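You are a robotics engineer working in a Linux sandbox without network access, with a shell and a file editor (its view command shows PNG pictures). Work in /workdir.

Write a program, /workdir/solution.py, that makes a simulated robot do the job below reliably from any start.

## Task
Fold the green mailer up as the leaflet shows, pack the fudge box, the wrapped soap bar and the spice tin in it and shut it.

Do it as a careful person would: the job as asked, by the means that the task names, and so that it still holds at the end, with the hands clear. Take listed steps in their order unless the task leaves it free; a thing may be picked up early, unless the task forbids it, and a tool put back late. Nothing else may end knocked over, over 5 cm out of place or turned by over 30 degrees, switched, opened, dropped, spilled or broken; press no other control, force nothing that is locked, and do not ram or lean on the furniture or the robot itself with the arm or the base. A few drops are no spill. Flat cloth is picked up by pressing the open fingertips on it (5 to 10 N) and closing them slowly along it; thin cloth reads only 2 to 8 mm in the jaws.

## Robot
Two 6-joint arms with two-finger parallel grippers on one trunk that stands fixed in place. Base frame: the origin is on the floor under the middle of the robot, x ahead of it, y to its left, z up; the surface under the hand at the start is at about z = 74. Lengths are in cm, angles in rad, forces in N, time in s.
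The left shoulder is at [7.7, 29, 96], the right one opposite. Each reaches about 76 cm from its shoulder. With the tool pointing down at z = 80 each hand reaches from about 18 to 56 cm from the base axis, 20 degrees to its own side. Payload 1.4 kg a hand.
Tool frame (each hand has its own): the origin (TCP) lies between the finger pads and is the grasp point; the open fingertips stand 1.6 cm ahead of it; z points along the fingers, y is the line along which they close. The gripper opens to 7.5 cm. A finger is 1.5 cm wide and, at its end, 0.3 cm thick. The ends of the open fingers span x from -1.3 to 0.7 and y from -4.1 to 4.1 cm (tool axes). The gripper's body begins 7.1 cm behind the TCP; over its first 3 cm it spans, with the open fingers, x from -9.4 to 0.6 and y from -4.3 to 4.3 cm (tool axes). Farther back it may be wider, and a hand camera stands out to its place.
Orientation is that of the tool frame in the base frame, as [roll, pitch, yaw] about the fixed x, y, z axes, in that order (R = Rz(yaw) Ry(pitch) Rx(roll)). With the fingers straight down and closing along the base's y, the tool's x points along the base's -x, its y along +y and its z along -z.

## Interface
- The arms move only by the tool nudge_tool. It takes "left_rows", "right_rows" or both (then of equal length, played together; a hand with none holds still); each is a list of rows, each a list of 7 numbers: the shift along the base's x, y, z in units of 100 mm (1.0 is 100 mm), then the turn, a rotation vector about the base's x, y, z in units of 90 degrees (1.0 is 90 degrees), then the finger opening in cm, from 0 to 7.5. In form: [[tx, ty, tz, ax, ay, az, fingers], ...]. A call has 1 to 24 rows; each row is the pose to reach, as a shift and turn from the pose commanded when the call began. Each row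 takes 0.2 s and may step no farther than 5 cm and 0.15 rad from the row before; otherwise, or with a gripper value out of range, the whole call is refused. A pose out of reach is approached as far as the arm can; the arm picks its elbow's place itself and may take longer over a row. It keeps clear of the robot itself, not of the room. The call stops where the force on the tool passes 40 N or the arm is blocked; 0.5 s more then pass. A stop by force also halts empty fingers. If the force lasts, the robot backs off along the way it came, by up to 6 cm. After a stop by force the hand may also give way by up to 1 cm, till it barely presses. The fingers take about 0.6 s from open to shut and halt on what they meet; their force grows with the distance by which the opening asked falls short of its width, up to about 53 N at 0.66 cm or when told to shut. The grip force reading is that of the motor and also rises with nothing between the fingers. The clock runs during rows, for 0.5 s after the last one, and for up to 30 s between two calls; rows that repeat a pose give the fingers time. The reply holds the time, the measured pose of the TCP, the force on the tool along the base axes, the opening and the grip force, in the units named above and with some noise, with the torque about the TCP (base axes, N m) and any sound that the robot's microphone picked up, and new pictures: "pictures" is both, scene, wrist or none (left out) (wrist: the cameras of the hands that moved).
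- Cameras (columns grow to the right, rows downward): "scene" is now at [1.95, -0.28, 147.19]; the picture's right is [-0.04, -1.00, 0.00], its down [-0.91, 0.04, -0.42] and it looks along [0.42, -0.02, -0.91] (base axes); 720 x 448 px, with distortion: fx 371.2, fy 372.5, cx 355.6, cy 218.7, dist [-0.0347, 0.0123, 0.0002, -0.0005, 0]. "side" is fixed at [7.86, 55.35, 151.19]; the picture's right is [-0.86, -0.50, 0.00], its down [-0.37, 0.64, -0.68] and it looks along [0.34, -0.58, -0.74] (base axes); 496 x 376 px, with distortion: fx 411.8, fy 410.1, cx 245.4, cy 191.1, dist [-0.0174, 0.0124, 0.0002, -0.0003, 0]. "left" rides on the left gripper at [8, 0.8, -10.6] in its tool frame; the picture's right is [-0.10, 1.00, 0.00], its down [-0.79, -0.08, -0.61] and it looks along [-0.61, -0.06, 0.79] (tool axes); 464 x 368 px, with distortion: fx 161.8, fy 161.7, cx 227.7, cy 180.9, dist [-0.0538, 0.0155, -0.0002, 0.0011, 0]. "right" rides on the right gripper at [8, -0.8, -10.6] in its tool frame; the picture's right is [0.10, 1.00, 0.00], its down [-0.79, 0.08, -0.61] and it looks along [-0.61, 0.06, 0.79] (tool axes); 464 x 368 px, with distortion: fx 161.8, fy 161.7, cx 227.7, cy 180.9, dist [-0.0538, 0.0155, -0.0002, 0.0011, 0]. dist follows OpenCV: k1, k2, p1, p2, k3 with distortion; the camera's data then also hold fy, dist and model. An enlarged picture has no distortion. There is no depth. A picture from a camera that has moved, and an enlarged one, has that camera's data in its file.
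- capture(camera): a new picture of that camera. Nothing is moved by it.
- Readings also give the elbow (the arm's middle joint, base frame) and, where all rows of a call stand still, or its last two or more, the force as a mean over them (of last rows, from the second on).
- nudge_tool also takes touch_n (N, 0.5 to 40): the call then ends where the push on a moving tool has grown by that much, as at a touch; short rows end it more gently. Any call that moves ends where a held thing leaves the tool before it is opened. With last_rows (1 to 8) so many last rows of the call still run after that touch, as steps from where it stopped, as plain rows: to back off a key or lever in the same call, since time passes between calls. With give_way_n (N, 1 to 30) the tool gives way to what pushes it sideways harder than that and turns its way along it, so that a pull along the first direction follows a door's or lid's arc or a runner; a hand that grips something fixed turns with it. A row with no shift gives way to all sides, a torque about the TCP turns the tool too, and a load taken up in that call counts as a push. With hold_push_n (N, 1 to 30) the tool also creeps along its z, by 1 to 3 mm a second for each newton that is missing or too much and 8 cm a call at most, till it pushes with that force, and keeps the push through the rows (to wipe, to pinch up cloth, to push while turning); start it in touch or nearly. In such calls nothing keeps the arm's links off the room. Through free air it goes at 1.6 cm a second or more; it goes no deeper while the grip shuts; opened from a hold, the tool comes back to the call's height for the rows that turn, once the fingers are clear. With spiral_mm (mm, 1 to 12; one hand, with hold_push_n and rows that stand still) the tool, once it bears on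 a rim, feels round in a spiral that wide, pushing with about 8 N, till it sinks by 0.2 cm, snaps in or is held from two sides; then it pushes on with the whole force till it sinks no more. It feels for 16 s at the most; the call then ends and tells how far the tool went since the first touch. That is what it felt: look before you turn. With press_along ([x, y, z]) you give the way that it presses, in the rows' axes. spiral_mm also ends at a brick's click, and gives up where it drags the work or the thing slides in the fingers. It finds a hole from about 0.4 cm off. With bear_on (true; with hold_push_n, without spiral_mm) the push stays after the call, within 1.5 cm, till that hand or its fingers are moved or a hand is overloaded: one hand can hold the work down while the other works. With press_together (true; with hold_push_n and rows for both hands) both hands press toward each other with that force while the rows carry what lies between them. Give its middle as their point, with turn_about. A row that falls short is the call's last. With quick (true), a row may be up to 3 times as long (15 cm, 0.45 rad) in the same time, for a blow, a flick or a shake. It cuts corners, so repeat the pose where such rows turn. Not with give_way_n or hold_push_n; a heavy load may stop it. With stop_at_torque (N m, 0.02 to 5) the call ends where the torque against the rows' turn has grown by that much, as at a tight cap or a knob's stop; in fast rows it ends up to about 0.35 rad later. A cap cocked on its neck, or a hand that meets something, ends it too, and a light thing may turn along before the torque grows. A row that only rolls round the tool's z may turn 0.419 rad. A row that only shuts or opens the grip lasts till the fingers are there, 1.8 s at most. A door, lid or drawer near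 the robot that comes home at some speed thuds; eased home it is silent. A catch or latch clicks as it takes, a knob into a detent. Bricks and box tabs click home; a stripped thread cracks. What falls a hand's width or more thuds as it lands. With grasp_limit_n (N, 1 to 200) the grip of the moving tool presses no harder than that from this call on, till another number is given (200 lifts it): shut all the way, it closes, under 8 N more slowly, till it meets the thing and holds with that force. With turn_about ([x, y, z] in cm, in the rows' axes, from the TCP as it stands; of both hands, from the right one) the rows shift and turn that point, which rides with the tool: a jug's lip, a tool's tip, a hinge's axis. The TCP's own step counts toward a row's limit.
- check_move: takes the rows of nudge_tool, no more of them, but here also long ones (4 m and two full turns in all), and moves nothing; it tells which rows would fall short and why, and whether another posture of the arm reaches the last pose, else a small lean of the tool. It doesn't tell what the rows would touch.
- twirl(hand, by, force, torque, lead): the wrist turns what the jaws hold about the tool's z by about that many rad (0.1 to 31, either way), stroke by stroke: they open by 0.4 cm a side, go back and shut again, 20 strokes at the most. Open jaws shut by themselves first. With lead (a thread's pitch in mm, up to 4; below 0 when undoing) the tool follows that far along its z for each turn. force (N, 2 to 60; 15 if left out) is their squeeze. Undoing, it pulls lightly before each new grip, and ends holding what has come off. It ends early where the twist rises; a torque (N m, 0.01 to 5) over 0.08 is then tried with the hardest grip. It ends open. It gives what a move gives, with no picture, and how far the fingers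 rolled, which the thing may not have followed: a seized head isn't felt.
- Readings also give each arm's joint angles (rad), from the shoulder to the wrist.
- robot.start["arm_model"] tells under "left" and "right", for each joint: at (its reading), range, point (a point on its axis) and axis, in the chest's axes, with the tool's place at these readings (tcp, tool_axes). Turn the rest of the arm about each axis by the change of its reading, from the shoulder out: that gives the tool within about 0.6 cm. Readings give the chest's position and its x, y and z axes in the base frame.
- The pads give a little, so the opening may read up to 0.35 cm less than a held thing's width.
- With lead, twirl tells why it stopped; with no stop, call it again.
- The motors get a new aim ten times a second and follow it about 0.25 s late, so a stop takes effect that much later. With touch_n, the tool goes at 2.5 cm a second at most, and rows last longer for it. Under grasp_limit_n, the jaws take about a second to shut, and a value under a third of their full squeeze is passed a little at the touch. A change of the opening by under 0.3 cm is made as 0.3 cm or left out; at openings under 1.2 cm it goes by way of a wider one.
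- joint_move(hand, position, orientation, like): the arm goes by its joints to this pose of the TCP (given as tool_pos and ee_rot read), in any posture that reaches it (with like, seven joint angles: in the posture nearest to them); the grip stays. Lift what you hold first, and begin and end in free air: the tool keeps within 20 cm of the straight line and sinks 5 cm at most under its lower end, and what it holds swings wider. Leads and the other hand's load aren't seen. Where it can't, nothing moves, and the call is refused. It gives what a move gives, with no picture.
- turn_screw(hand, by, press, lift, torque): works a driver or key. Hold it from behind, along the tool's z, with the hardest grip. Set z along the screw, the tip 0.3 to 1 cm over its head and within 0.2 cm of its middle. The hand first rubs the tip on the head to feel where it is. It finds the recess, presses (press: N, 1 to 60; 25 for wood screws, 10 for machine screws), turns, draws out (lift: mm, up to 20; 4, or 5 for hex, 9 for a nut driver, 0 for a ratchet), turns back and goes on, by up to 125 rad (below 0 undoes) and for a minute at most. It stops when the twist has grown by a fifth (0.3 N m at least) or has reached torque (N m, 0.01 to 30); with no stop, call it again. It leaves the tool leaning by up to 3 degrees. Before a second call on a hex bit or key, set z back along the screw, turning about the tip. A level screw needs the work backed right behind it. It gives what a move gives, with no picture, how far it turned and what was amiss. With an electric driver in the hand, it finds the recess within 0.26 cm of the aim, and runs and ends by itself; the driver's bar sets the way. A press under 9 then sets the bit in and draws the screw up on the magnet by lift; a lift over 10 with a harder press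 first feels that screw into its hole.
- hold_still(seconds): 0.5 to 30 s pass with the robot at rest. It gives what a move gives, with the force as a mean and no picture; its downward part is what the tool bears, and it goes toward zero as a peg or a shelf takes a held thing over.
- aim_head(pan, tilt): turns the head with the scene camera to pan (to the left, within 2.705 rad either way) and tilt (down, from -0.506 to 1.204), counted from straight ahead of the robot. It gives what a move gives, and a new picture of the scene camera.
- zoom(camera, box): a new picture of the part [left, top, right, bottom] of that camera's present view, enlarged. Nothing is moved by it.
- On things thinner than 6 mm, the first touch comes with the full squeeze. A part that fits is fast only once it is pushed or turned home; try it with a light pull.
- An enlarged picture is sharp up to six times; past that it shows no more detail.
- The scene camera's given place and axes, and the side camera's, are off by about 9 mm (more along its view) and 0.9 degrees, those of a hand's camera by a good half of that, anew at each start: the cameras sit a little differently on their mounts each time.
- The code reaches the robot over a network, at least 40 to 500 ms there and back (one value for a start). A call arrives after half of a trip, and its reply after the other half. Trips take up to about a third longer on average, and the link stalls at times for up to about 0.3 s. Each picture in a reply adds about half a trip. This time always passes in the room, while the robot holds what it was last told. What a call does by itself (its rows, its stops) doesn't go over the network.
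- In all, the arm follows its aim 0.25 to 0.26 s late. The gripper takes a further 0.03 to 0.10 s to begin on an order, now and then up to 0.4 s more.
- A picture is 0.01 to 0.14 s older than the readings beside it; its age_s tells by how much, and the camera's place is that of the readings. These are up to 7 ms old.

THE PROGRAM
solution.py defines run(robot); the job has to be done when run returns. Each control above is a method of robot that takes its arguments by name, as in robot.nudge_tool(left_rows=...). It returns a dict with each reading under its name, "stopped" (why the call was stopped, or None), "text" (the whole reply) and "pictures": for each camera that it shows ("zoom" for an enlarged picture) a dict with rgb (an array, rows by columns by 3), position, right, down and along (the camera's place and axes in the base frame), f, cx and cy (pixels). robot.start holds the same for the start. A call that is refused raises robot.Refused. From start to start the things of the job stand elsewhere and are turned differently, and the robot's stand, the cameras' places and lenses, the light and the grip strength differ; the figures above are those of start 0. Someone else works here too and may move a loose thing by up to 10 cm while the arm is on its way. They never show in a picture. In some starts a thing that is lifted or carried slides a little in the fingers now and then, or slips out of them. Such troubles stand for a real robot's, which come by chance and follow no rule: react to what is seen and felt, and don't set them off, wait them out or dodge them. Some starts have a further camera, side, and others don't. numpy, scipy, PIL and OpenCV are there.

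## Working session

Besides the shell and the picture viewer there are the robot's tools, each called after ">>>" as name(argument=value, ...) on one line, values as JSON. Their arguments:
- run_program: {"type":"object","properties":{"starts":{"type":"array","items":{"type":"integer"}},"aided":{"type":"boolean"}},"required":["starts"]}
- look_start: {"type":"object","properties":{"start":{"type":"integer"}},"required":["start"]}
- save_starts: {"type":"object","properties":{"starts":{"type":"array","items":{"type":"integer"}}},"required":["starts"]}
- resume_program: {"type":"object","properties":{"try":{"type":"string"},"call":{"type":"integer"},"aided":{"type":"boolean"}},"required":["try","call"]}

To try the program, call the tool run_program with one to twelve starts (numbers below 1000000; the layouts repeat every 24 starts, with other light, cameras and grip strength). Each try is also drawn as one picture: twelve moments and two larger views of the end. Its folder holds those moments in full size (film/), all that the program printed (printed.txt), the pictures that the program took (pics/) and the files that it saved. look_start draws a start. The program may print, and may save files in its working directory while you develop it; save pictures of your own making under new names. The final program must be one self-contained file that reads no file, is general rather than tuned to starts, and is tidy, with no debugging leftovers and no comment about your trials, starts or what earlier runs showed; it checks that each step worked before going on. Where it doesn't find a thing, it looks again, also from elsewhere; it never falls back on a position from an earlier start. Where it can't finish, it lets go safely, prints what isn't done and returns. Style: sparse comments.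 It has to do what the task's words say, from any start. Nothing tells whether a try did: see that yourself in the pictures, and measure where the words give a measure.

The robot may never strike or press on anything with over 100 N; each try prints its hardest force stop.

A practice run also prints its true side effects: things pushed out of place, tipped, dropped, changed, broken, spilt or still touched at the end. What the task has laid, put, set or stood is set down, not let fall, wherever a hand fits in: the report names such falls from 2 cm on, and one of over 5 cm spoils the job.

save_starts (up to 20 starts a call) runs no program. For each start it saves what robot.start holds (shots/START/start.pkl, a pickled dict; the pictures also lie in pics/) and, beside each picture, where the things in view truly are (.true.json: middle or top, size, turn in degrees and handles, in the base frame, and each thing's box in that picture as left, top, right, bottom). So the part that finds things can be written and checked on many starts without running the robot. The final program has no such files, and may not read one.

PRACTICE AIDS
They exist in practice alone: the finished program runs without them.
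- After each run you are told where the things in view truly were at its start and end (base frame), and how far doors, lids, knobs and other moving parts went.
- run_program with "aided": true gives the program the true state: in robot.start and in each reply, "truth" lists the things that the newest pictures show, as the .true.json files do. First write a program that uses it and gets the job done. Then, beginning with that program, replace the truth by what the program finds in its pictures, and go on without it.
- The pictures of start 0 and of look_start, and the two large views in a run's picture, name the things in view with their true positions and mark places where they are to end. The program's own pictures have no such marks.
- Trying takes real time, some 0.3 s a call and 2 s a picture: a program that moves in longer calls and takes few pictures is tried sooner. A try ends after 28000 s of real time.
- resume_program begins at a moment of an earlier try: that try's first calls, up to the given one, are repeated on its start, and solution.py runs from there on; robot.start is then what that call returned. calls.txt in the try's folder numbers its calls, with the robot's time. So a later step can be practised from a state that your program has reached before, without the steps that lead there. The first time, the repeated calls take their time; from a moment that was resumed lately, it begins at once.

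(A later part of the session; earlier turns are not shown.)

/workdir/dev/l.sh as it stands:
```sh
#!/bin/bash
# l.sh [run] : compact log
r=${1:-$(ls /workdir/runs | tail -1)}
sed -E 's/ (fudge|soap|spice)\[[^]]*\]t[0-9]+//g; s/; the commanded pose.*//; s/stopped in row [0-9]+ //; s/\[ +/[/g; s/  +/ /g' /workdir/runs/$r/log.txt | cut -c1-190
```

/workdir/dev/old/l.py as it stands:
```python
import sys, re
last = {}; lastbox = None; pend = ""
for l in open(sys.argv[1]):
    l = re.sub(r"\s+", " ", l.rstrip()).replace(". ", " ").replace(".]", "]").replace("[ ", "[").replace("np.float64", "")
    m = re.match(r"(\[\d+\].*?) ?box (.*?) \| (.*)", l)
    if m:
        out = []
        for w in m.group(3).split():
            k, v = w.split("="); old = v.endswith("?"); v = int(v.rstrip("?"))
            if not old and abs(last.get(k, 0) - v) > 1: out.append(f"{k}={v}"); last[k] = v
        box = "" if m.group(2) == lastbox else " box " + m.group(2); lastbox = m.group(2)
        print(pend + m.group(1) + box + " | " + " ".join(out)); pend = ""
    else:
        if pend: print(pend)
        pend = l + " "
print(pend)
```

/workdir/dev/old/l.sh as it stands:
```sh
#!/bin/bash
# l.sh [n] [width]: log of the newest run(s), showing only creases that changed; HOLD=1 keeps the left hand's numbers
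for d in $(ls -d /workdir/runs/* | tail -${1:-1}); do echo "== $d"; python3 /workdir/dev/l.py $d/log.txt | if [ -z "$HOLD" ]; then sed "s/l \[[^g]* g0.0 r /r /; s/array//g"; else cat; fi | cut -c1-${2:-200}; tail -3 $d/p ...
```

```bash
cd /workdir; dev/l.sh 091_start22 | awk '/^edge|^gauge/; /^== 2/,0' | cut -c1-165 | head -120
```

```text
gauge {'left': 10, 'right': 11} frame error [0.2 -0.1 -1.5] head [0.2 0.4 -0.8 -0.3 0.7 -0.4]
edge 27.75 clutter 15842
== 2 start_creases () call 76 t 118
 [77] l[21.8 -0.2 6.2] d[-0.2 0.2 0.2] g7.5 r[21.6 -0.1 6.1] d[0. 0.1 0.3] g7.5 | 
 [78] l[18.1 -0.4 2.3] d[-0.7 0.4 -0.5] g7.5 r[17.7 -0.1 2.2] d[-0.2 0.1 -0.4] g7.5 | 
 [79] l[17.4 -0. 1.6] d[0. 0. 0.2] g0.2 r[17.5 0.1 1.8] d[-0. -0.1 0. ] g0.2 | LT=6 LI=51 RT=6 RI=52
 [81] l[17.2 -9. 1.8] d[-0. -0.2 -0.1] g0.2 r[17.7 -6.1 1.8] d[0. -0.1 -0. ] g0.2 | box(35.8,0.1,-1) front=7
 [82] l[17.3 -9.2 1.8] d[-0.1 -0. -0. ] g1.5 r[17.9 -6.3 1.8] d[-0.1 -0. -0.1] g1.5 | LO=-3 LI=47 RO=-4 RI=48
 [83] l[17.3 -9.8 1.4] d[-0.1 0.5 0.4] g1.5 r[17.8 -6.9 1.4] d[-0.1 0.6 0.3] g1.5 | box(32.5,0.2,-0)
 [84] l[17.1 -9.4 1.6] d[0.1 0.2 0.2] g0.2 r[17.7 -6.5 1.6] d[0.1 0.3 0.1] g0.2 | LI=51 RO=-1 RI=51
 [86] l[18.3 -1.1 1.4] d[-0.1 0.6 0.4] g0.2 r[17.3 1.8 1.4] d[0. 0.7 0.4] g0.2 | box(41.1,0.3,-0) base=3 back=12 LI=42 RI=43
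 [87] l[17.8 0.5 1.7] d[0. 0.3 0.1] g2.5 r[17.6 0.6 1.8] d[0.3 0.2 0. ] g2.5 | box(41.7,0.3,-0) base=13 LT=2 LI=39 RO=-4 RT=2 RI=40
 [88] l[23.6 0.3 7.3] d[-0. -0.3 0. ] g3.9 r[23.6 0.3 7.2] d[-0. -0.3 0.2] g3.9 | 
LOOK[92] (41.7,0.3,-0) base=13 front=7 back=12 LO=-4 LT=2 LI=39 RO=-4 RT=2 RI=40
== 2 start_creases () call 92 t 156
 [93] l[21.7 0.1 6.1] d[-0.1 -0.1 0.3] g7.5 r[21.7 -0.2 5.9] d[-0. 0.2 0.6] g7.5 | 
 [94] l[17.7 -0.1 2.3] d[-0.3 0.1 -0.4] g7.5 r[17.8 -0.2 2.2] d[-0.3 0.2 -0.4] g7.5 | 
 [95] l[17.1 0. 1.9] d[0.3 -0. -0. ] g0.2 r[17.3 -0. 1.8] d[0.2 0. 0. ] g0.2 | base=8 LO=-0 LT=6 LI=53 RO=-0 RT=5 RI=54
 [97] l[17. -5.5 2. ] d[0.2 -0.5 -0.3] g0.2 r[17.5 -5.6 1.9] d[0.3 -0.1 -0.2] g0.2 | box(36.1,0.0,-0) front=11 LI=50 RI=51
 [98] l[17.3 -6. 2. ] d[-0.1 -0. -0.2] g1.5 r[17.9 -5.9 1.9] d[-0. 0.1 -0.1] g1.5 | box(35.6,-0.1,1) LI=46 RI=46
 [99] l[17.4 -7. 1.3] d[-0.2 0.9 0.4] g1.5 r[17.9 -6.9 1.2] d[-0.1 1.1 0.5] g1.5 | box(32.6,0.0,-0) base=12 LO=-3 RO=-3
 [100] l[17. -6.2 1.8] d[0.2 0.2 -0.1] g0.2 r[17.8 -5.6 1.7] d[0. -0.1 0.1] g0.2 | box(33.2,-0.4,1) base=7 LI=52 RO=-0 RI=50
 [102] l[17.5 2.1 1.7] d[0.1 0.7 0.1] g0.2 r[18.2 2.5 1.4] d[-0.1 0.5 0.4] g0.2 | box(41.5,-0.4,1) base=10 back=16 LT=2 LI=42 RI=41
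 [103] l[17.7 0.5 1.8] d[0.2 0.3 -0. ] g2.5 r[17.6 0.4 1.7] d[0.2 0.4 0.1] g2.5 | base=0 LI=39 RT=2
 [104] l[23.5 0.4 7.4] d[0. -0.4 0. ] g4.0 r[23.7 0.3 7.3] d[-0.2 -0.3 0. ] g4.0 | 
LOOK[108] (41.6,-0.3,0) front=10 back=15 LO=-2 LT=2 LI=39 RO=-3 RT=2 RI=40
== 3 fold_front () call 108 t 192
 [109] l[10. -3.8 9. ] d[0.1 0.3 0. ] g0.0 r[10. -3.9 8.8] d[0. 0.3 0.2] g0.0 | 
 [110] l[8.9 -2.8 2.1] d[-0.1 0.5 0.1] g0.0 r[8.8 -2.6 2.2] d[0.1 0.3 0.1] g0.0 | 
 [111] l[8.5 -2.1 0.3] d[0. 0.1 -0. ] g0.0 r[8.6 -2.3 0.2] d[-0.1 0.2 0.1] g0.0 | LO=-0
 [112] l[8.7 -1.9 0.3] d[0.1 1.2 -0. ] g0.0 r[8.8 -2.1 0.2] d[-0.5 1.3 0.1] g0.0 | 
 [113] l[8.9 -1.3 0.3] d[-0.1 1. -0. ] g0.0 r[8.5 -1.5 0.2] d[-0.4 1.1 0.1] g0.0 | box(42.2,-0.1,-0)
 [114] l[9. -0.8 0.4] d[-0.2 0.5 -0.1] g0.0 r[8.4 -1.1 0.3] d[-0.2 0.7 0. ] g0.0 | 
 [115] l[9. 0.8 0.4] d[-0.2 -1. -0.1] g0.0 r[7.8 0.9 0.4] d[0.4 -1.3 -0.1] g0.0 | box(44.1,0.2,0)
 [116] l[10.5 -0.6 9.1] d[0.1 -0.1 0. ] g0.0 r[9.1 -0.9 8.9] d[0.2 0.2 0.2] g0.0 | RI=39
LOOK[120] (44.0,0.2,0) front=10 back=13 LO=-2 LT=2 LI=38 RO=-2 RT=2 RI=39
 [121] l[6.7 1.8 9.9] d[0.4 -0.1 -0.1] g0.0 | 
 [122] l[4.6 1.7 2.4] d[0. 0. -0.2] g0.0 | 
 [123] l[4.3 1.6 -0.1] d[-0.3 0.1 0.4] g0.0 | 
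LOOK[126] (44.0,0.1,0) front=10 back=13 LT=2 LI=38 RT=2? RI=39?
 [127] r[5.1 -9.9 8.1] d[-0.1 0.2 0.2] g7.5 | 
 >>[128] (right hand): the force on the tool passed its limit at 40 N (the readings are from after the stop)
 [128] r[5.7 -10.5 1.2] d[0. 0. 0.] g7.5 | 
PRINT fold_front was stopped: (right hand): the force on the tool passed its limit at 40 N (the readings are from after the stop)
 [129] r[5.7 -10.5 1.2] d[0. 0. -0.] g7.5 | 
 [130] r[7.8 -13. 8.6] d[-0.5 0.3 0.1] g7.5 | 
 [131] l[3.5 1.9 0.8] d[0.7 -0. -0.4] g2.0 | 
 [132] l[6.6 1.1 7.3] d[-0. 0.8 0.7] g2.0 | box(43.6,0.7,1)
LOOK[138] (43.6,0.7,1) front=10 back=13 LO=-2 LT=2 LI=38 RO=-2 RI=39
== 3 fold_front () call 138 t 240
 [139] l[6.9 1.6 10. ] d[0.2 0.1 -0.2] g0.0 | 
 [140] l[4.7 1.3 2.3] d[-0.1 0.4 -0.1] g0.0 | 
 [141] l[4.5 1.3 -0.1] d[-0.5 0.4 0.4] g0.0 | 
LOOK[144] (43.7,0.6,1) front=10 back=14 LT=2 LI=38 RI=39?
 [145] r[5.5 -10.1 8.1] d[-0.5 0.4 0.2] g7.5 | 
 [146] r[5.9 -10.4 1.2] d[-0.9 0.7 0.1] g7.5 | 
 [147] r[5.4 -7.6 1.5] d[-0.4 -0.4 -0.2] g7.5 l[4.7 1. -0.2] d[-0.6 0.6 0.5] g0.0 | 
 [148] r[5.3 -6.8 3.4] d[-0.3 0.2 0.6] g7.5 l[4.7 1. -0.2] d[-0.6 0.6 0.5] g0.0 | front=28
 [149] r[5.3 -3.8 6.5] d[-0.3 -1.2 -0.8] g6.7 l[4.7 1. -0.2] d[-0.6 0.6 0.5] g0.0 | front=71
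 [150] r[5.3 -2.4 6.3] d[-0.3 -1.4 -0.9] g5.1 l[4.7 1. -0.2] d[-0.6 0.6 0.5] g0.0 | front=96
 [151] r[5.3 -0.8 5.4] d[-0.3 -1.1 -0.6] g4.0 l[4.7 1.1 -0.2] d[-0.6 0.5 0.5] g0.0 | front=121
 [152] r[5.2 0.4 4.3] d[-0.2 -0.6 -0.8] g4.0 l[4.7 1.1 -0.1] d[-0.6 0.5 0.4] g0.0 | front=138 LFE=-4 RFE=-4
 [153] l[4.6 1.2 -0.1] d[-0.5 0.4 0.4] g0.0 | box(43.9,0.6,1) LFE=-8 RFE=-8
 [154] r[5.5 1.5 2.1] d[-0.5 -1.1 0.5] g4.0 | front=161 LFE=-78 RFE=-78
 [155] r[5.1 -5.2 13.6] d[-0.1 -0.4 -0.1] g5.4 | front=90 LFE=-40 RFE=-40
 [157] l[7.2 1.6 9.4] d[0. 0. 0.4] g0.0 | base=14 LO=-3
LOOK[161] (43.9,0.6,1) base=14 front=89 back=13 LO=-3 LI=38 LFE=-40 RO=-3 RI=38 RFE=-40
== 4 raise_back () call 161 t 284
 [162] l[9.5 -4.1 8.6] d[-0.4 0.4 0.4] g0.0 r[9.1 -4.4 8.9] d[-0.1 0.4 0.2] g0.0 | base=11 RO=-3
 [163] l[7.4 -0.1 4. ] d[0.5 -2.4 -1.7] g0.0 r[8.3 -2.8 2.1] d[-0.4 0.1 0.1] g0.0 | box(42.4,-1.2,-11) base=0 front=144 LO=0
 [164] l[7.2 0.2 2.8] d[0.3 -2.4 -2.5] g0.0 r[7.9 -2.3 0.2] d[-0.4 -0.1 0.1] g0.0 | front=155 LFE=-61 RO=-0 RFE=-61
 [165] l[6.5 -0.8 2.5] d[0.9 -4.1 -2.2] g0.0 r[7.9 -3.5 0.4] d[-0.3 -1.6 -0.1] g0.0 | box(41.1,-1.5,-14) front=159 LFE=-71 RFE=-71
 [166] l[5.6 -5.4 1.8] d[1.7 -2.2 -1.5] g0.0 r[7.8 -7.1 0.3] d[-0.1 -0.7 -0. ] g0.0 | box(38.1,-1.9,-19)
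 [167] l[6. -10.3 1.1] d[1.2 0.1 -0.8] g0.0 r[7.7 -10.7 0.3] d[0. 0.2 -0. ] g0.0 | box(35.1,-1.7,-22) front=155 back=13 LFE=-64 RFE=-64
 [168] l[7.4 -13.8 0.1] d[-0.2 1. 0.2] g0.0 r[7.6 -13.4 0.3] d[0.2 0.2 -0. ] g0.0 | box(33.4,-1.8,-28) front=116 LFE=-22 RFE=-40
 [169] l[7.4 -13.7 0.1] d[-0.2 1. 0.2] g0.0 r[7.6 -13.5 0.3] d[0.2 0.2 -0. ] g0.0 | 
 [170] l[7.4 -13.7 0.1] d[-0.2 0.9 0.2] g0.0 r[7.7 -13.4 0.3] d[0.2 0.2 0. ] g0.0 | 
 [171] l[7.5 -13.6 0.1] d[-0.3 0.9 0.2] g0.0 r[7.7 -13.4 0.3] d[0.1 0.2 0. ] g0.0 | 
 [172] l[7.5 -13.6 0.1] d[-0.3 0.8 0.2] g0.0 r[7.7 -13.4 0.3] d[0.1 0.1 0. ] g0.0 | 
 [173] l[8.9 -14.8 8.9] d[0.2 -0.3 -0.1] g0.0 r[9.1 -14.7 9.1] d[0.1 -0.2 -0.1] g0.0 | box(33.7,-1.9,-29) base=14 front=93 LO=-3 LFE=-30 RO=-3
LOOK[177] (33.7,-1.9,-29) base=14 front=93 back=13 LO=-3 LI=36 LFE=-30 RO=-3 RI=37 RFE=-40
 [178] l[7.8 -6.4 9. ] d[0.1 0.1 -0. ] g0.0 r[9.7 -0.7 8.8] d[-0.3 -0.3 0.2] g0.0 | 
 [179] l[7.4 -5.3 2.2] d[0. 0.6 0.1] g0.0 r[8.5 -0.7 2. ] d[-0.8 0.2 0.3] g0.0 | box(35.3,-3.1,-34) base=0 front=97 LO=0
 [180] l[7.3 -4.5 0.1] d[0. 0.3 0.2] g0.0 r[8.1 -0.4 0.2] d[-0.8 0.1 0.1] g0.0 | box(36.1,-3.7,-37) front=103 RO=0
 [181] l[7.3 -4.8 0.1] d[-0.1 -0.9 0.2] g0.0 r[8.1 -0.4 0.3] d[-1.4 0.4 0. ] g0.0 | front=97
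 [182] l[7.5 -5.8 0.1] d[-0.4 -1.1 0.2] g0.0 r[6. 0.4 0.3] d[0. 0.1 -0. ] g0.0 | box(37.8,-2.5,-38) front=92 LI=36
 [183] l[7.6 -6. 0.1] d[-1. -1.9 0.2] g0.0 r[4.5 1.2 0.3] d[0.9 -0.2 -0. ] g0.0 | box(39.2,-1.7,-38)
 [184] l[8. -8.1 0. ] d[-2.3 -0.4 0.3] g0.0 r[4.6 1.2 0.3] d[0.5 0.6 0. ] g0.0 | 
 [185] l[7.8 -8.1 0.1] d[-2.1 -0.5 0.2] g0.0 r[4.6 1.4 0.3] d[0.4 0.5 0. ] g0.0 | 
 [186] l[7.7 -8. 0.1] d[-2. -0.6 0.2] g0.0 r[4.8 1.6 0.2] d[0.3 0.3 0.1] g0.0 | 
 [187] l[8.1 -9.7 9. ] d[0.1 -0.4 -0.1] g0.0 r[6.6 0.7 9. ] d[0.3 0.3 -0.1] g0.0 | base=13 front=90 LO=-2 RO=-3
LOOK[191] (39.3,-1.9,-38) base=13 front=90 back=13 LO=-2 LI=36 LFE=-30 RO=-3 RI=37 RFE=-40
 [192] l[7.1 -7.2 8.8] d[0.2 0.3 0.2] g0.0 r[9.4 -0.4 9.1] d[-0.1 0.3 -0. ] g0.0 | 
 [193] l[7. -5.7 2. ] d[0.1 0.5 0.2] g0.0 r[8.1 -0.1 2.1] d[-0.5 0.2 0.2] g0.0 | box(40.7,-3.3,-44) base=0
 [194] l[7.1 -4.9 0.1] d[-0. 0.2 0.2] g0.0 r[7.4 -0.1 0.2] d[-0.3 0.2 0.1] g0.0 | box(41.5,-3.8,-47) front=96 RO=-0
 [195] l[6.9 -5.5 0.2] d[-1.2 -1.9 0.1] g0.0 r[7.4 -0.1 0.3] d[0.3 -0.6 0. ] g0.0 | front=92
 [196] l[5. -9.3 0.1] d[-0.9 -0.7 0.2] g0.0 r[7.5 -0.3 0.3] d[0.7 -1.2 -0. ] g0.0 | 
 [197] l[3.8 -11.6 0.1] d[-1.3 -0.9 0.2] g0.0 r[8. -1.6 0.3] d[0.6 -0.8 -0. ] g0.0 | box(40.1,-3.3,-46)
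 [198] l[3.8 -11.8 0.1] d[-2.4 -1.9 0.2] g0.0 r[8.8 -2.5 0.2] d[-0.4 0.3 0.1] g0.0 | box(39.0,-3.2,-46)
 [199] l[2.3 -12.6 0.1] d[-2. -1.5 0.2] g0.0 r[8.8 -2.5 0.2] d[-1. 1.1 0.1] g0.0 | 
 [200] l[0.6 -13.9 0.1] d[-0.3 -0.2 0.2] g0.0 r[8.7 -2.4 0.2] d[-0.9 1. 0.1] g0.0 | 
 [201] l[0.3 -14.3 0.1] d[-0. 0.3 0.2] g0.0 r[8.7 -2.2 0.2] d[-0.9 0.8 0.1] g0.0 | 
 [202] l[1.2 -15.2 9.6] d[-0.6 -1.3 -0.8] g0.0 r[10.6 -2.5 9.1] d[0.3 0. -0.1] g0.0 | base=8 RO=-3
LOOK[206] (39.0,-3.3,-46) base=8 front=92 back=13 LO=-2? LI=36? LFE=-31 RO=-3 RI=37 RFE=-40
 [207] l[6.6 -7.3 9.1] d[0.3 -0.1 -0. ] g0.0 r[9.6 0.4 8.8] d[-0.5 0.2 0.2] g0.0 | 
 [208] l[6.7 -5.9 2.2] d[0.2 0.2 0. ] g0.0 r[8. 0.4 1.9] d[-0.6 0.2 0.3] g0.0 | box(39.9,-4.3,-49) base=0
 [209] l[6.8 -5.3 0.1] d[0.1 0.1 0.2] g0.0 r[7.4 0.4 0.2] d[-0.5 0.2 0.1] g0.0 | box(40.6,-4.9,-52) front=97 RO=-0
 [210] l[6.5 -6.5 0.2] d[-1.1 -1.7 0.1] g0.0 r[7.4 0.4 0.3] d[-0.1 -0.6 0. ] g0.0 | front=92
 [211] l[4.9 -10.5 0.1] d[-1. -0.4 0.2] g0.0 r[7.3 -0. 0.3] d[0.2 -1.1 -0. ] g0.0 | 
 [212] l[3.6 -12.9 0.1] d[-1.4 -0.6 0.2] g0.0 r[7. -2.1 0.4] d[0.5 0.1 -0.1] g0.0 | box(39.4,-3.3,-55)
 [213] l[3.3 -13.2 0.1] d[-2.6 -1.5 0.2] g0.0 r[7.1 -2.1 0.3] d[-0.1 0.3 0. ] g0.0 | 
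 [214] l[0.9 -14.6 0.1] d[-1.5 -0.3 0.2] g0.0 r[7. -2. 0.2] d[-0.8 1. 0.1] g0.0 | 
 [215] l[-0.4 -15.5 0.1] d[-0.3 0.5 0.2] g0.0 r[7. -1.9 0.2] d[-0.8 0.8 0.1] g0.0 | 
 [216] l[-0.7 -15. 0.2] d[0.1 0. 0.1] g0.0 r[7. -1.8 0.3] d[-0.8 0.8 0. ] g0.0 | 
 [217] l[0.1 -15.5 9.9] d[-0.9 -1.7 -0.9] g0.0 r[8.9 -1.7 9. ] d[0.2 -0.1 0. ] g0.0 | base=8 RO=-3
LOOK[221] (39.5,-3.2,-55) base=8 front=92 back=13 LO=-2? LI=36? LFE=-31 RO=-3 RI=37 RFE=-39
 [223] l[6.2 -2.8 10.3] d[0.1 -0.2 -0. ] g0.0 | 
 [224] l[5.4 -2.8 2.2] d[0.2 0.2 0.1] g0.0 | base=5
 [225] l[5.2 -2.9 0. ] d[0.3 0.4 0.3] g0.0 | base=0 RO=-0
LOOK[228] (39.4,-3.2,-55) front=92 back=13 LI=36 LFE=-31 RI=37? RFE=-39
```

```bash
cd /workdir; dev/l.sh 091_start3 | awk '/^edge|^gauge|^==|^LOOK|PRINT/' | cut -c1-165 | head -60;  dev/l.sh 091_start3 | awk '/^== 11/,/^== 12/' | cut -c1-150 | head -90
```

```text
gauge {'left': 12, 'right': 12} frame error [-0.1 -0.1 -0.4] head [-1.2 -0.1 -0.2 -0.8 -0.4 0.2]
LOOK[52] (43.1,7.6,-53)
edge 22.5 clutter 24451
== 1 raise_inner_walls () call 52 t 59
LOOK[68] (41.3,1.6,-27)
LOOK[85] (41.5,0.3,-17)
LOOK[101] (41.4,0.1,-11)
LOOK[114] (41.3,0.9,-11) LI=41 RI=37
== 2 start_creases () call 114 t 140
LOOK[130] (37.3,-0.1,1) base=14 front=7 back=13 LO=-6 LT=2 LI=41 RO=-4 RT=2 RI=38
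== 2 start_creases () call 130 t 173
LOOK[146] (37.6,-0.0,-0) base=16 front=14 back=15 LO=-4 LT=2 LI=41 RO=-2 RT=2 RI=38
== 3 fold_front () call 146 t 204
LOOK[152] (37.5,-0.0,-0) front=14 back=14 LT=2 LI=41 RT=2? RI=38?
LOOK[169] (37.7,-0.0,-0) base=16 front=87 back=15 LO=-4 LT=2 LI=41 LFE=-36 RO=-2 RT=2 RI=38 RFE=-36
== 4 raise_back () call 169 t 241
LOOK[181] (33.0,-0.3,-0) base=14 front=78 back=13 LO=-4 LT=2 LI=40 LFE=-36 RO=-3 RI=37 RFE=-36
LOOK[187] (32.8,-0.3,-0) front=81 back=13 LT=2? LI=40? LFE=-36 RI=37 RFE=-36
LOOK[201] (33.6,-0.8,-5) front=81 back=44 LO=-3 LI=40 LFE=-36 RI=37 RFE=-36
== 5 fold_back () call 201 t 293
LOOK[207] (33.6,-0.8,-5) front=81 back=44 LO=-3? LI=40? LFE=-36 RI=37 RFE=-36
LOOK[222] (33.5,-0.7,-4) front=81 back=83 LO=-2 LI=39 LFE=-36 LW=17 RI=37 RFE=-36 RBE=-10
== 6 fold_ears ('right',) call 222 t 331
LOOK[234] (37.7,-0.6,-6) front=81 back=72 LO=-3 LI=39 LFE=-36 LW=17 RI=37 RFE=-36 RBE=-10
LOOK[240] (38.0,-0.7,-6) front=81 back=72 LI=39 LFE=-36 LBE=-10 LW=17 RI=37? RFE=-36 RBE=-10?
LOOK[252] (38.0,-0.7,-6) front=81 back=64 LI=39 LFE=-36 LBE=-10 LW=17 RI=37? RFE=-36 RBE=83
LOOK[264] (38.0,-0.7,-6) front=80 back=64 LI=39 LFE=-36 LBE=-10 LW=17 RI=37? RFE=92 RBE=83
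LOOK[269] (38.0,-0.7,-6) front=80 back=64 LO=-3 LI=39 LFE=-36 LBE=-10? LW=17 RI=37 RFE=92 RBE=83
== 7 fold_ears ('left',) call 269 t 406
LOOK[275] (38.0,-0.7,-6) front=80 back=64 LI=39? LFE=-36 LBE=-10? LW=17? RI=37 RFE=92 RBE=83
LOOK[287] (38.0,-0.7,-6) front=80 back=62 LI=39? LFE=-36 LBE=85 LW=17? RI=37 RFE=92 RBE=83
LOOK[299] (38.0,-0.7,-5) front=69 back=62 LI=39? LFE=92 LBE=85 LW=17? RI=37 RFE=92 RBE=83
LOOK[304] (38.0,-0.7,-6) front=69 back=62 LO=-3 LI=39 LFE=92 LBE=82? LW=17 RI=37 RFE=92 RBE=83
== 8 lift_side ('left',) call 304 t 464
LOOK[310] (38.1,-0.7,-5) front=69 back=62 LO=-3? LI=39? LFE=92 LBE=85 LW=17? RI=37 RFE=92 RBE=83
LOOK[320] (38.3,-0.7,-6) front=69 back=63 LO=43 LI=25 LFE=92 LBE=85? LW=17 RI=37 RFE=92 RBE=83
== 9 lift_side ('right',) call 320 t 494
LOOK[326] (38.4,-0.7,-6) front=69 back=63 LO=43 LI=25 LFE=92 LBE=85 LW=17 RI=37? RFE=92 RBE=83
LOOK[336] (38.4,-0.7,-6) front=69 back=63 LO=43 LI=25 LFE=92 LBE=85? LW=17 RO=42 RI=26 RFE=92 RBE=83
== 11 roll_side ('right',) call 336 t 525
LOOK[342] (38.4,-0.8,-6) front=69 back=63 LO=43 LI=25 LFE=92 LBE=85 LW=17 RO=42? RI=26? RFE=92 RBE=83
LOOK[397] (38.0,-0.8,-2) front=86 back=85 LO=35 LI=25? LFE=90 LBE=85 LW=17? RO=90 RT=66 RI=108 RFE=90 RBE=90
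LOOK[407] (38.1,-0.8,-2) front=86 back=84 LO=35 LI=25 LFE=90 LBE=85? LW=12 RO=51 RT=40 RI=73 RFE=89 RBE=83
== 11 roll_side ('right',) call 407 t 651
LOOK[413] (38.1,-0.8,-2) front=86 back=83 LO=35 LI=25 LFE=90 LBE=85 LW=12 RO=51? RT=40? RI=73? RFE=89 RBE=83
LOOK[469] (38.7,-0.8,3) front=87 back=85 LO=34 LI=25? LFE=89 LBE=85 LW=12? RO=90 RT=76 RI=103 RFE=90 RBE=90
LOOK[479] (38.8,-0.8,3) front=87 back=84 LO=34 LI=25 LFE=89 LBE=85? LW=12 RO=51 RT=43 RI=74 RFE=89 RBE=83
== 11 roll_side ('right',) call 479 t 778
LOOK[485] (38.8,-0.8,3) front=87 back=83 LO=34 LI=25 LFE=89 LBE=85 LW=12 RO=51? RT=43? RI=74? RFE=89 RBE=83
LOOK[528] (38.7,-1.2,9) front=88 back=88 lid=-7 LO=34 LI=25 LFE=89 LBE=85 LW=11 RO=90 RT=78 RI=101 RFE=90 RBE=89? RW=5
== 12 push_wing_back ('left',) call 528 t 861
LOOK[536] (38.9,-1.3,10) front=88 back=88 lid=-7 LO=34? LI=25? LFE=89 LBE=85 LW=11? RO=90 RT=78 RI=102 RFE=90 RBE=90 RW=5
LOOK[546] (38.8,-1.6,9) front=88 back=88 lid=-10 LO=35 LI=25 LFE=89 LBE=85? LW=-3 RO=90 RT=77 RI=102 RFE=90 RBE=90 RW=5
== 13 roll_side ('left',) call 546 t 894
LOOK[553] (39.2,-1.5,10) front=88 back=88 lid=-10 LO=35? LI=25? LFE=89 LBE=85 LW=-3? RO=90 RT=77 RI=104 RFE=90 RBE=90 RW=5
LOOK[594] (39.5,-1.2,8) front=89 back=89 lid=-10 LO=90 LT=83 LI=96 LFE=90 LBE=89? LW=-3 RO=90 RT=75 RI=104 RFE=90 RBE=90 RW=5
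== 14 pack ('block', 5.4) call 594 t 975
LOOK[605] (39.4,0.1,-0) front=89 back=89 lid=-9 LO=90 LT=83 LI=96 LFE=90 LBE=90 LW=-3 RO=90 RT=75 RI=104 RFE=90 RBE=90? RW=5
LOOK[629] (39.5,0.1,-0) front=89 back=89 lid=-9 LO=90 LT=83 LI=96 LFE=90 LBE=90? LW=-3 RO=90 RT=75 RI=104 RFE=90 RBE=90 RW=5
== 15 pack ('block', -5.4) call 629 t 1029
== 11 roll_side ('right',) call 336 t 525
 [337] l[6.4 -5. 8.5] d[0.1 0.1 0.3] g0.0 | 
 [338] l[6.5 -1.1 1.7] d[0. 0.3 0.3] g0.0 | 
 [339] l[6.3 -0.3 0.2] d[0.2 0.6 0.1] g0.0 | 
LOOK[342] (38.4,-0.8,-6) front=69 back=63 LO=43 LI=25 LFE=92 LBE=85 LW=17 RO=42? RI=26? RFE=92 RBE=83
 [343] r[21.5 1.4 8. ] d[-0.1 0.7 0.6] g4.5 | 
 [344] r[19.3 1.2 5.3] d[-0.1 0.3 0.6] g4.5 | 
 [345] r[7.6 3.1 6.1] d[0.8 -0. -0.5] g4.5 | RO=96 RT=13 RI=75 RFE=110 RBE=104
 [346] l[6.4 -4.7 8.7] d[0.2 -0.2 0.2] g0.0 | RI=82 RFE=101 RBE=99
 [347] l[10.1 -6.5 8.9] d[-0.2 -0.3 0.3] g4.0 | 
 [348] l[9.9 -3.7 3.8] d[0. 0.4 0.4] g4.0 | RO=94
 [349] l[9.8 -2.5 2.4] d[0.1 0.2 0.2] g4.0 | LO=39
 [350] l[9.4 -2.1 2.5] d[0.3 -0.1 0.1] g0.3 | 
 [351] l[9.6 -1.4 0.7] d[0.1 0.1 0.4] g0.3 | front=92 RO=90 RI=89 RFE=97 RBE=91
 [352] l[9.4 -1.2 1. ] d[0.3 -0.2 0.3] g3.0 | box(38.6,0.1,-7) front=88 RO=82 RI=97 RFE=92 RBE=86
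 [353] l[9.7 -3.8 8.9] d[0. -0.3 -0.1] g3.0 | 
 [354] l[9.8 1.5 10.3] d[0.1 -0.1 -0.1] g4.0 | 
 [355] l[9.8 3. 4.3] d[0.1 0.4 0.3] g4.0 | 
 [356] l[9.7 4. 2.5] d[0.2 0.1 0.1] g4.0 | 
 [357] l[9.5 4.1 2.6] d[0.2 -0.1 0. ] g0.3 | box(38.6,-0.7,-7) LBE=90 LW=14 RO=86 RT=9
 [358] l[9.6 2.6 1. ] d[0.1 0.3 0.4] g0.3 | back=92 lid=-5 RBE=89
 [359] r[7.7 2.9 4. ] d[0.4 0.2 0.2] g4.5 | RI=117
 [360] r[8. 2.6 2.5] d[0.2 0.5 0.6] g3.8 | RO=89 RI=136 RFE=89
 [361] r[8.5 2.8 2.4] d[0.3 0.3 -0. ] g2.5 | RT=21
 [362] r[9. 2.9 2.4] d[0.5 0.2 -0. ] g1.6 | RT=38 RI=130
 >>[363] (right hand): the held thing left the tool
 [364] l[9.4 3. 1.5] d[0.3 -0. -0. ] g3.0 | box(38.9,-0.6,-9) LO=32 LBE=86 RT=48 RI=125
 [365] l[9.6 -1.8 7.7] d[0.1 -0.2 0. ] g3.0 | lid=-2
 [366] | box(38.7,-0.8,-7)
 [368] r[9.2 3.4 2.5] d[0.2 -0. -0.2] g1.4 | box(39.0,-0.8,-6)
 [369] r[9.4 3.5 2.3] d[0. -0.1 -0.6] g1.4 | back=86 RT=70 RI=105
 [370] r[9.3 3.5 2.3] d[0.1 -0.1 -0.5] g1.4 | 
 [371] r[9.1 3.7 2.2] d[0.4 -0.3 -0.5] g1.5 | 
 [372] r[9.1 3.6 2.2] d[0.5 -0.2 -0.5] g1.6 | RI=107
 [373] r[9.2 3.6 2.2] d[0.5 -0.2 -0.4] g1.7 | 
 [374] r[9.2 3.4 2.1] d[0.6 -0. -0.3] g1.7 | 
 [375] r[9.3 3.3 1.6] d[0.4 0.2 0.2] g1.7 | 
 >>[376] (right hand): the held thing left the tool
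 [377] r[9.5 3.3 1.5] d[0.1 0.1 0.2] g1.4 | 
 [378] r[9.5 3.3 1.6] d[-0. 0.1 0.2] g1.4 | 
 [379] r[9.1 3.8 2.3] d[0.5 -0.3 -0.5] g1.5 | 
 [380] r[9.1 3.7 2.3] d[0.6 -0.3 -0.5] g1.6 | 
 [381] r[9.3 3.7 2.1] d[0.4 -0.3 -0.3] g1.6 | 
 [382] r[9.7 3.3 1.5] d[0.1 0.1 0.4] g1.6 | RI=110
 >>[383] (right hand): the held thing left the tool
 [384] r[9.2 3.7 2.1] d[0.3 -0.3 -0.4] g1.4 | RI=106
 [385] r[9.3 3.6 2.1] d[0.1 -0.2 -0.3] g1.4 | 
 [386] r[9.2 3.7 2.1] d[0.4 -0.3 -0.3] g1.5 | 
 [387] r[9.1 3.6 2.1] d[0.6 -0.2 -0.3] g1.7 | 
 [388] r[9.4 3.5 1.7] d[0.5 -0.1 0.2] g1.9 | 
 >>[389] (right hand): the held thing left the tool
 [390] r[9.1 3.5 1.9] d[0.5 -0.1 -0.2] g1.5 | box(38.9,-0.4,-4)
 [391] r[9. 3.6 2.5] d[0.4 -0.2 -0.2] g1.5 | box(38.0,-0.7,-1) RT=67
 [392] l[6.6 -5.1 8.6] d[-0.1 0.2 0.3] g0.0 | LO=35
 [393] l[6.5 -1. 1.7] d[-0. 0.3 0.4] g0.0 | 
 [394] l[6.3 -0.4 0.2] d[0.2 0.7 0.1] g0.0 | 
LOOK[397] (38.0,-0.8,-2) front=86 back=85 LO=35 LI=25? LFE=90 LBE=85 LW=17? RO=90 RT=66 RI=108 RFE=90 RBE=90
 [399] r[23.9 0.6 8.1] d[-0.4 0.2 0.5] g4.5 | RT=40 RI=73
 [400] | RBE=83
 [402] l[6.6 -4.7 8.7] d[-0.1 -0.2 0.1] g0.0 | back=84
 [403] | RO=51
LOOK[407] (38.1,-0.8,-2) front=86 back=84 LO=35 LI=25 LFE=90 LBE=85? LW=12 RO=51 RT=40 RI=73 RFE=89 RBE=83
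== 11 roll_side ('right',) call 407 t 651
 [408] l[6.5 -5.5 8.7] d[-0. 0.7 0.1] g0.0 | 
 [409] l[6.4 -1.1 1.9] d[0.1 0.4 0.2] g0.0 | 
 [410] l[6.4 -0.4 0.3] d[0.1 0.7 0. ] g0.0 | 
LOOK[413] (38.1,-0.8,-2) front=86 back=83 LO=35 LI=25 LFE=90 LBE=85 LW=12 RO=51? RT=40? RI=73? RFE=89 RBE=83
 [414] r[21.4 1.9 8.3] d[0. 0.2 0.2] g4.5 | LFE=90
 [415] r[19.3 1.3 5.5] d[-0.1 0.2 0.4] g4.5 | 
 [416] r[8.6 2.4 4.8] d[-0.1 0.7 0.7] g4.5 | RO=80 RT=36 RI=84 RBE=88
 [417] l[6.5 -4.7 8.9] d[-0. -0.2 -0.1] g0.0 | 
 [418] l[9.9 -4.7 9. ] d[0. 0.1 -0. ] g4.0 | 
 [419] l[9.7 -2.7 3.3] d[0.2 0.4 0.1] g4.0 | 
 [420] l[9.7 -1.9 1.6] d[0.2 0.4 -0. ] g4.0 | LO=26
 [421] l[9.2 -1.5 1.8] d[0.5 -0.1 -0.2] g0.3 | box(38.2,-1.0,-2) LO=32
 [422] l[9.4 -1.3 1.1] d[0.3 -0. -0. ] g0.3 | front=92
 [423] l[9.4 -1.4 1.3] d[0.3 -0. -0. ] g3.0 | front=88 LO=25
 [424] l[9.6 -3.6 9. ] d[0.1 -0.5 -0.2] g3.0 | LO=32
 [425] l[10.1 -1.7 8.1] d[-0.2 0.4 0.3] g4.0 | 
 [426] l[9.9 2. 3.3] d[-0. 0.1 0.2] g4.0 | 
 [427] l[9.7 3.1 1.9] d[0.2 0. -0.1] g4.0 | box(38.3,-0.8,-3) LO=29 RI=82
 [428] l[9.4 3.3 1.9] d[0.3 -0.1 -0.1] g0.3 | LO=32 LBE=91
 [429] l[9.6 2.6 1. ] d[0.1 0.3 0.4] g0.3 | back=92 RO=77 RT=41
 [430] r[8.1 3.1 4.6] d[0. 0. -0.4] g4.5 | box(38.7,-0.7,-2) RO=81 RT=17 RI=108
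 >>[431] (right hand): the held thing left the tool
 [432] r[8.2 2. 1.9] d[-0. 1.1 1.2] g3.9 | box(38.9,-0.6,-1) LW=7 RO=89 RT=31 RI=121
 [433] r[8.6 2.1 1.8] d[0.2 1. 0.6] g2.5 | RI=130
 >>[434] (right hand): the held thing left the tool
 [435] r[9.1 2.3 1.9] d[0.4 0.8 0.5] g1.5 | RT=50 RI=123
 [436] l[9.5 2.8 1.4] d[0.2 0.1 0.1] g3.0 | LO=25 LBE=85
```

```bash
cd /workdir; dev/l.sh 091_start3 | grep -v "left the tool" | awk '/^ \[(4[3-9][0-9]|5[0-2][0-9]|5[6-9][0-9])\]/' | awk '{n=substr($1,2,3)+0; if ((n>=437&&n<=464)||(n>=503&&n<=524)||(n>=560&&n<=590)) print}' | cut -c1-130;  dev/l.sh 091_start3 | awk '/^== 16/,0' | cut -c1-150 | grep -v "^ \[(6[89]|70)" | awk '/^== 17/{skip=1} /^== 20/{skip=0} !skip || /^LOOK/'
```

```text
 [437] l[9.8 -2.4 7.4] d[-0.1 0.3 0.3] g3.0 | LO=32 LW=12
 [440] r[9.2 3.5 2.5] d[0.2 -0.1 -0.3] g1.5 | box(39.7,-1.0,-1) back=88
 [441] r[9.5 3.6 2.3] d[-0.1 -0.2 -0.6] g1.5 | RT=71 RI=103
 [442] r[9.5 3.6 2.3] d[-0.1 -0.2 -0.5] g1.5 | 
 [443] r[9.4 3.5 2.2] d[0.1 -0.1 -0.4] g1.6 | RBE=90
 [444] r[9.4 3.5 2.2] d[0.2 -0.1 -0.4] g1.7 | RFE=92
 [445] r[9.5 3.5 2.2] d[0.3 -0.1 -0.4] g1.8 | RI=106
 [446] r[9.6 3.5 2. ] d[0.1 -0.1 -0.2] g1.8 | 
 [447] r[9.8 3.3 1.5] d[-0. 0.1 0.3] g1.8 | 
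 [448] r[9.8 3.3 1.9] d[-0.2 0.1 -0.1] g1.5 | back=86 RFE=90
 [450] r[9.7 3.2 1.4] d[-0.2 0.2 0.3] g1.5 | box(39.5,-0.8,-0) RI=103
 [451] r[9.3 3.7 2.3] d[0.3 -0.3 -0.5] g1.6 | 
 [452] r[9.4 3.7 2.3] d[0.4 -0.3 -0.4] g1.6 | RI=109
 [453] r[9.6 3.6 2. ] d[0.2 -0.2 -0.2] g1.7 | 
 [454] r[9.8 3.3 1.5] d[-0. 0.1 0.3] g1.8 | 
 [456] r[9.6 3.5 2. ] d[-0. -0.1 -0.2] g1.5 | 
 [457] r[9.5 3.5 2. ] d[-0.1 -0.1 -0.3] g1.5 | box(39.4,-0.8,2)
 [458] r[9.5 3.7 2. ] d[0. -0.2 -0.2] g1.5 | 
 [459] r[9.4 3.6 2. ] d[0.3 -0.2 -0.2] g1.6 | 
 [460] r[9.6 3.4 1.6] d[0.2 0. 0.3] g1.8 | 
 [462] r[9.8 3.5 1.8] d[-0.1 -0.1 -0.1] g1.5 | RT=75 RI=105
 [463] r[9.1 3.5 2.3] d[0.3 -0.1 -0.1] g1.5 | box(38.8,-0.8,4) RT=78 RI=101
 [464] l[6.8 -5.4 8.5] d[-0.3 0.5 0.4] g0.0 | 
 [504] r[8. 3.3 3.9] d[0.2 -0.2 -0.8] g3.9 | lid=-5 RO=86 RI=119
 [505] r[8. 3.8 3.9] d[0.8 -0.7 -1.5] g3.1 | box(39.7,-0.6,5) lid=-15 LBE=88 RO=89 RT=-7 RI=144 RW=8
 [506] r[8.4 3.9 4. ] d[1.1 -0.8 -1.6] g2.7 | lid=-21 RI=147 RW=14
 [508] l[9.4 2.9 1.4] d[0.3 0.1 0.1] g3.0 | lid=-7 LBE=85 RT=39 RI=128 RW=5
 [509] l[9.4 -1.9 7.9] d[0.3 -0.1 -0.2] g3.0 | 
 [510] | RT=42
 [512] r[8.9 4. 3.1] d[0.5 -0.6 -0.9] g1.4 | RT=46 RI=125
 [513] r[9.1 3.8 2.5] d[0.3 -0.4 -0.8] g1.4 | RT=56 RI=118
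 [514] r[9.2 3.7 2.3] d[0.2 -0.3 -0.6] g1.4 | RT=64 RI=110
 [515] r[9.2 3.6 2.1] d[0.3 -0.2 -0.4] g1.4 | back=89 RT=69 RI=107
 [516] r[9.3 3.6 2.1] d[0.3 -0.2 -0.3] g1.4 | 
 [517] r[9.4 3.7 2.1] d[0.3 -0.2 -0.3] g1.5 | RT=73
 [518] r[9.6 3.6 1.9] d[0.2 -0.2 -0.1] g1.5 | RT=80 RI=101
 [520] r[9. 3.6 2.4] d[0.4 -0.2 -0.1] g1.4 | box(39.0,-0.7,8)
 [521] r[9. 3.6 2.4] d[0.4 -0.2 -0.1] g3.0 | box(38.7,-1.2,10)
 [522] r[9.6 -3.8 7.9] d[-0.1 0.1 -0. ] g3.0 | 
 [560] l[9.2 2.6 2.1] d[0.3 0.5 0.3] g1.6 | LT=42 LI=128
 [562] l[9.2 3.3 2.6] d[0.2 0.2 -0.4] g1.6 | box(39.6,-1.5,9)
 [564] l[9.3 3.3 2.5] d[0.1 0.1 -0.7] g1.5 | LT=52 LI=120
 [565] l[9.4 3.3 2.4] d[0. 0.1 -0.6] g1.5 | LT=62 LI=110
 [566] l[9.5 3.3 2.2] d[0. 0.1 -0.5] g1.6 | LT=70 LI=104
 [567] l[9.5 3.3 2.2] d[0.1 0.1 -0.4] g1.8 | 
 [568] l[9.7 3.3 2.2] d[-0. 0.1 -0.4] g1.7 | LI=109
 [569] l[9.8 3.2 2.1] d[-0.1 0.2 -0.3] g1.7 | 
 [570] l[10.2 3. 1.6] d[-0.4 0.4 0.3] g1.7 | 
 [572] l[10. 3. 1.6] d[-0.4 0.4 0.2] g1.5 | 
 [573] l[9.8 3.1 1.7] d[-0.4 0.3 0.1] g1.5 | 
 [574] l[9.6 3.5 2.3] d[-0. -0.1 -0.5] g1.5 | 
 [575] l[9.7 3.4 2.3] d[0. -0. -0.5] g1.7 | 
 [576] l[9.8 3.4 2.1] d[-0. 0. -0.3] g1.7 | 
 [577] l[10.1 3.1 1.6] d[-0.4 0.4 0.3] g1.8 | 
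 [579] l[9.5 3.5 2.2] d[0. -0.1 -0.4] g1.5 | 
 [580] l[9.4 3.5 2.3] d[0. -0.1 -0.5] g1.4 | 
 [581] l[9.7 3.5 2.1] d[-0.1 -0. -0.4] g1.5 | 
 [582] l[9.8 3.5 2.1] d[-0.1 -0.1 -0.3] g1.7 | 
 [583] l[10.1 3.3 1.8] d[-0.2 0.1 0.1] g1.8 | 
 [585] l[9.9 3.4 2. ] d[-0.3 0. -0.2] g1.5 | LT=83 LI=97
 [586] l[9.3 3.6 2.4] d[0.1 -0.2 -0.1] g1.5 | 
 [587] l[9.2 3.6 2.3] d[0.2 -0.1 -0.1] g3.0 r[9.4 2.8 1.7] d[0.2 -0.2 0.3] g3.0 | box(39.6,-1.2,8)
 [588] l[10.2 -3.8 7.1] d[-0.6 0.1 0.8] g3.0 r[9.3 -3.6 7.8] d[0.2 -0.1 0.1] g3.0 | 
== 16 pack ('tin', 0) call 650 t 1063
 tin [43.6 34. 75. ] turn 0 contrast 0.56 err [-0.1 -0. 0. ] 0
 [653] l[33.9 3.6 7.4] d[0.1 0.5 0.3] g7.5 | 
 [654] l[33.6 3.5 0.5] d[0.3 0.5 0.1] g7.5 | 
 [655] l[34.1 4.5 0.8] d[-0.1 -0.4 -0.1] g7.5 | 
 [656] l[33.9 4. 0.5] d[0. 0.1 0.1] g7.5 | 
 [658] l[33.9 4. 0.5] d[0. 0.1 0.1] g4.9 | 
 [659] l[33.9 4.1 6.3] d[0. -0. 0.3] g4.9 |
 >>[660] heard: thud
 >>[660] (left hand): the held thing left the tool
 [660] l[15.3 -2. 14.3] d[-0. 0. 0.] g3.7 |
PRINT pack was stopped: (left hand): the held thing left the tool
 [661] l[15.4 -1.9 14.3] d[-0.1 -0. 0. ] g5.7 | 
 [662] l[17.6 -5. 21.4] d[0. 0.3 0.1] g5.7 | 
LOOK[668] (39.5,0.1,-0) front=89 back=89 lid=-9 LO=90 LT=83 LI=96 LFE=90 LBE=90 LW=-3 RO=90 RT=75 RI=104 RFE=90? RBE=90 RW=5
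== 16 pack ('tin', 0) call 668 t 1088
 tin [41.1 22. 75. ] turn 0 contrast 0.57 err [-0.1 -0. 0. ] 0
 [671] l[21.8 0.9 7.4] d[0. 0.7 0.2] g7.5 | 
 [672] l[21.8 0.9 0.3] d[0. 0.7 0.4] g7.5 | 
 [673] l[21.9 2. 0.7] d[-0.1 -0.4 -0. ] g7.5 | 
 [674] l[21.8 1.5 0.6] d[0.1 0.1 0.1] g7.5 | 
 [676] l[21.7 1.5 0.6] d[0.1 0.2 0.1] g4.9 | 
 [677] l[21.7 1.5 6.5] d[0.2 0.1 0.1] g4.9 |
 [678] l[0.6 -1.6 9.6] d[-0.8 0.4 0.2] g4.9 |
 [679] l[-0.3 -1.3 9.8] d[0.1 0. 0.1] g4.9 |
 [680] l[-0.2 0.2 1.4] d[0. 0. 0.1] g4.9 |
 [681] l[-0.3 0.5 1.4] d[0.1 -0.3 0.1] g5.7 | 
 [682] l[0.1 -1. 9.6] d[-0.2 -0.3 0.3] g5.7 | 
LOOK[686] (39.2,0.1,0) front=89 back=89 lid=-9 LO=90 LT=83 LI=97 LFE=90 LBE=90 LW=-3 RO=90 RT=75 RI=104 RFE=90 RBE=90 RW=5
LOOK[698] (38.9,0.1,1) front=89 back=89 lid=-10 LO=90 LT=83 LI=97 LFE=90 LBE=90 LW=68 RO=90 RT=75 RI=104 RFE=90 RBE=90 RW=6
LOOK[711] (38.8,-0.1,1) front=89 back=89 lid=-9 LO=90 LT=83 LI=97 LFE=90 LBE=90 LW=67 RO=90 RT=75 RI=104 RFE=90 RBE=90 RW=69
LOOK[721] (38.8,-0.1,1) front=89 back=89 lid=-9 flap=62? LO=90 LT=83 LI=97 LFE=90 LBE=90 LW=67 RO=90 RT=75 RI=104 RFE=90 RBE=90 RW=69
== 20 tuck_lid ('right',) call 721 t 1193
 [722] l[18.1 6.3 14.5] d[-0.1 0. 0.3] g4.5 r[17.8 6.1 14.5] d[0.2 0.2 0.2] g4.5 | 
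 [723] l[13.9 5.3 12.5] d[0.1 0.8 0.6] g4.5 r[13.8 5.5 12.6] d[0.2 0.6 0.5] g4.5 | 
 [724] l[14. 6.1 12.9] d[0. -0.1 0.2] g4.5 r[13.9 6.4 13. ] d[0.1 -0.3 0.1] g4.5 | 
 [725] l[14. 6.4 13.4] d[-0. -0.3 -0.3] g4.5 r[14. 6. 13.2] d[0. 0. -0.1] g4.5 | 
 [726] l[6.6 6. 12.9] d[-0.5 -0.1 0.2] g2.1 r[6.5 6. 13. ] d[-0.4 -0.1 0.1] g2.1 | LW=143 RW=142
 [727] l[6.5 0.1 9.7] d[-0.4 -0. 0.6] g2.1 r[6.3 -0.1 9.7] d[-0.2 0.2 0.5] g2.1 | box(38.5,-0.1,1) lid=46
 [728] r[18.2 0. 11.4] d[-0.2 -0.4 0.1] g3.6 | RW=88
 [730] r[3.5 -3.1 17.5] d[0.6 -0. -0.2] g7.5 | 
 [731] r[3. -2.4 13.1] d[-0. -0. 0.4] g7.5 | 
 [732] r[2.7 -1.3 10.9] d[0.3 0.6 -1. ] g5.7 | lid=41 flap=-13
 [733] l[18.1 0.1 11.5] d[-0.1 -0.5 0.1] g3.7 | box(38.7,-0.1,3) lid=37 flap=-6 LW=87
 >>[734] (right hand): the held thing left the tool
 [735] r[2.3 -0.6 11. ] d[0.7 -0.1 -1.6] g5.1 | box(39.1,-0.0,-0)
 [736] r[2.3 -1.4 9.8] d[0.7 0. -1.3] g4.9 | lid=51
 [737] r[2.2 -1.9 8.3] d[0.8 -0.1 -1. ] g4.7 | lid=63 flap=-8
 [738] r[2. -0.7 9.4] d[1. -2.3 -1.5] g5.2 | box(40.2,0.3,-2) lid=51
 [739] r[2.1 -1.7 8.6] d[0.9 -2.6 -0.8] g7.5 | lid=56 flap=-5
 [740] r[2.2 -1.8 8.5] d[0.8 -3.3 -1.6] g7.5 | flap=-10
 [741] r[2.2 -2.4 7.1] d[0.8 -2.7 -0.8] g7.5 | lid=76 flap=-50
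 [742] r[3.4 -4.1 14.1] d[-0.4 -0.5 0.3] g7.5 | box(39.1,-0.1,-5) lid=42 flap=-25
LOOK[748] (39.1,-0.1,-6) front=89 back=91 lid=42 flap=88? LO=90 LT=82 LI=97 LFE=90 LBE=90 LW=88 RO=90 RT=75 RI=104 RFE=90 RBE=90 RW=88
PRINT NOT FINISHED the lid isn't shut
PRINT steps 1 2 2 3 4 5 6 7 8 9 11 11 11 12 13 14 15 16 16 17 18 19 20 t 1243
```

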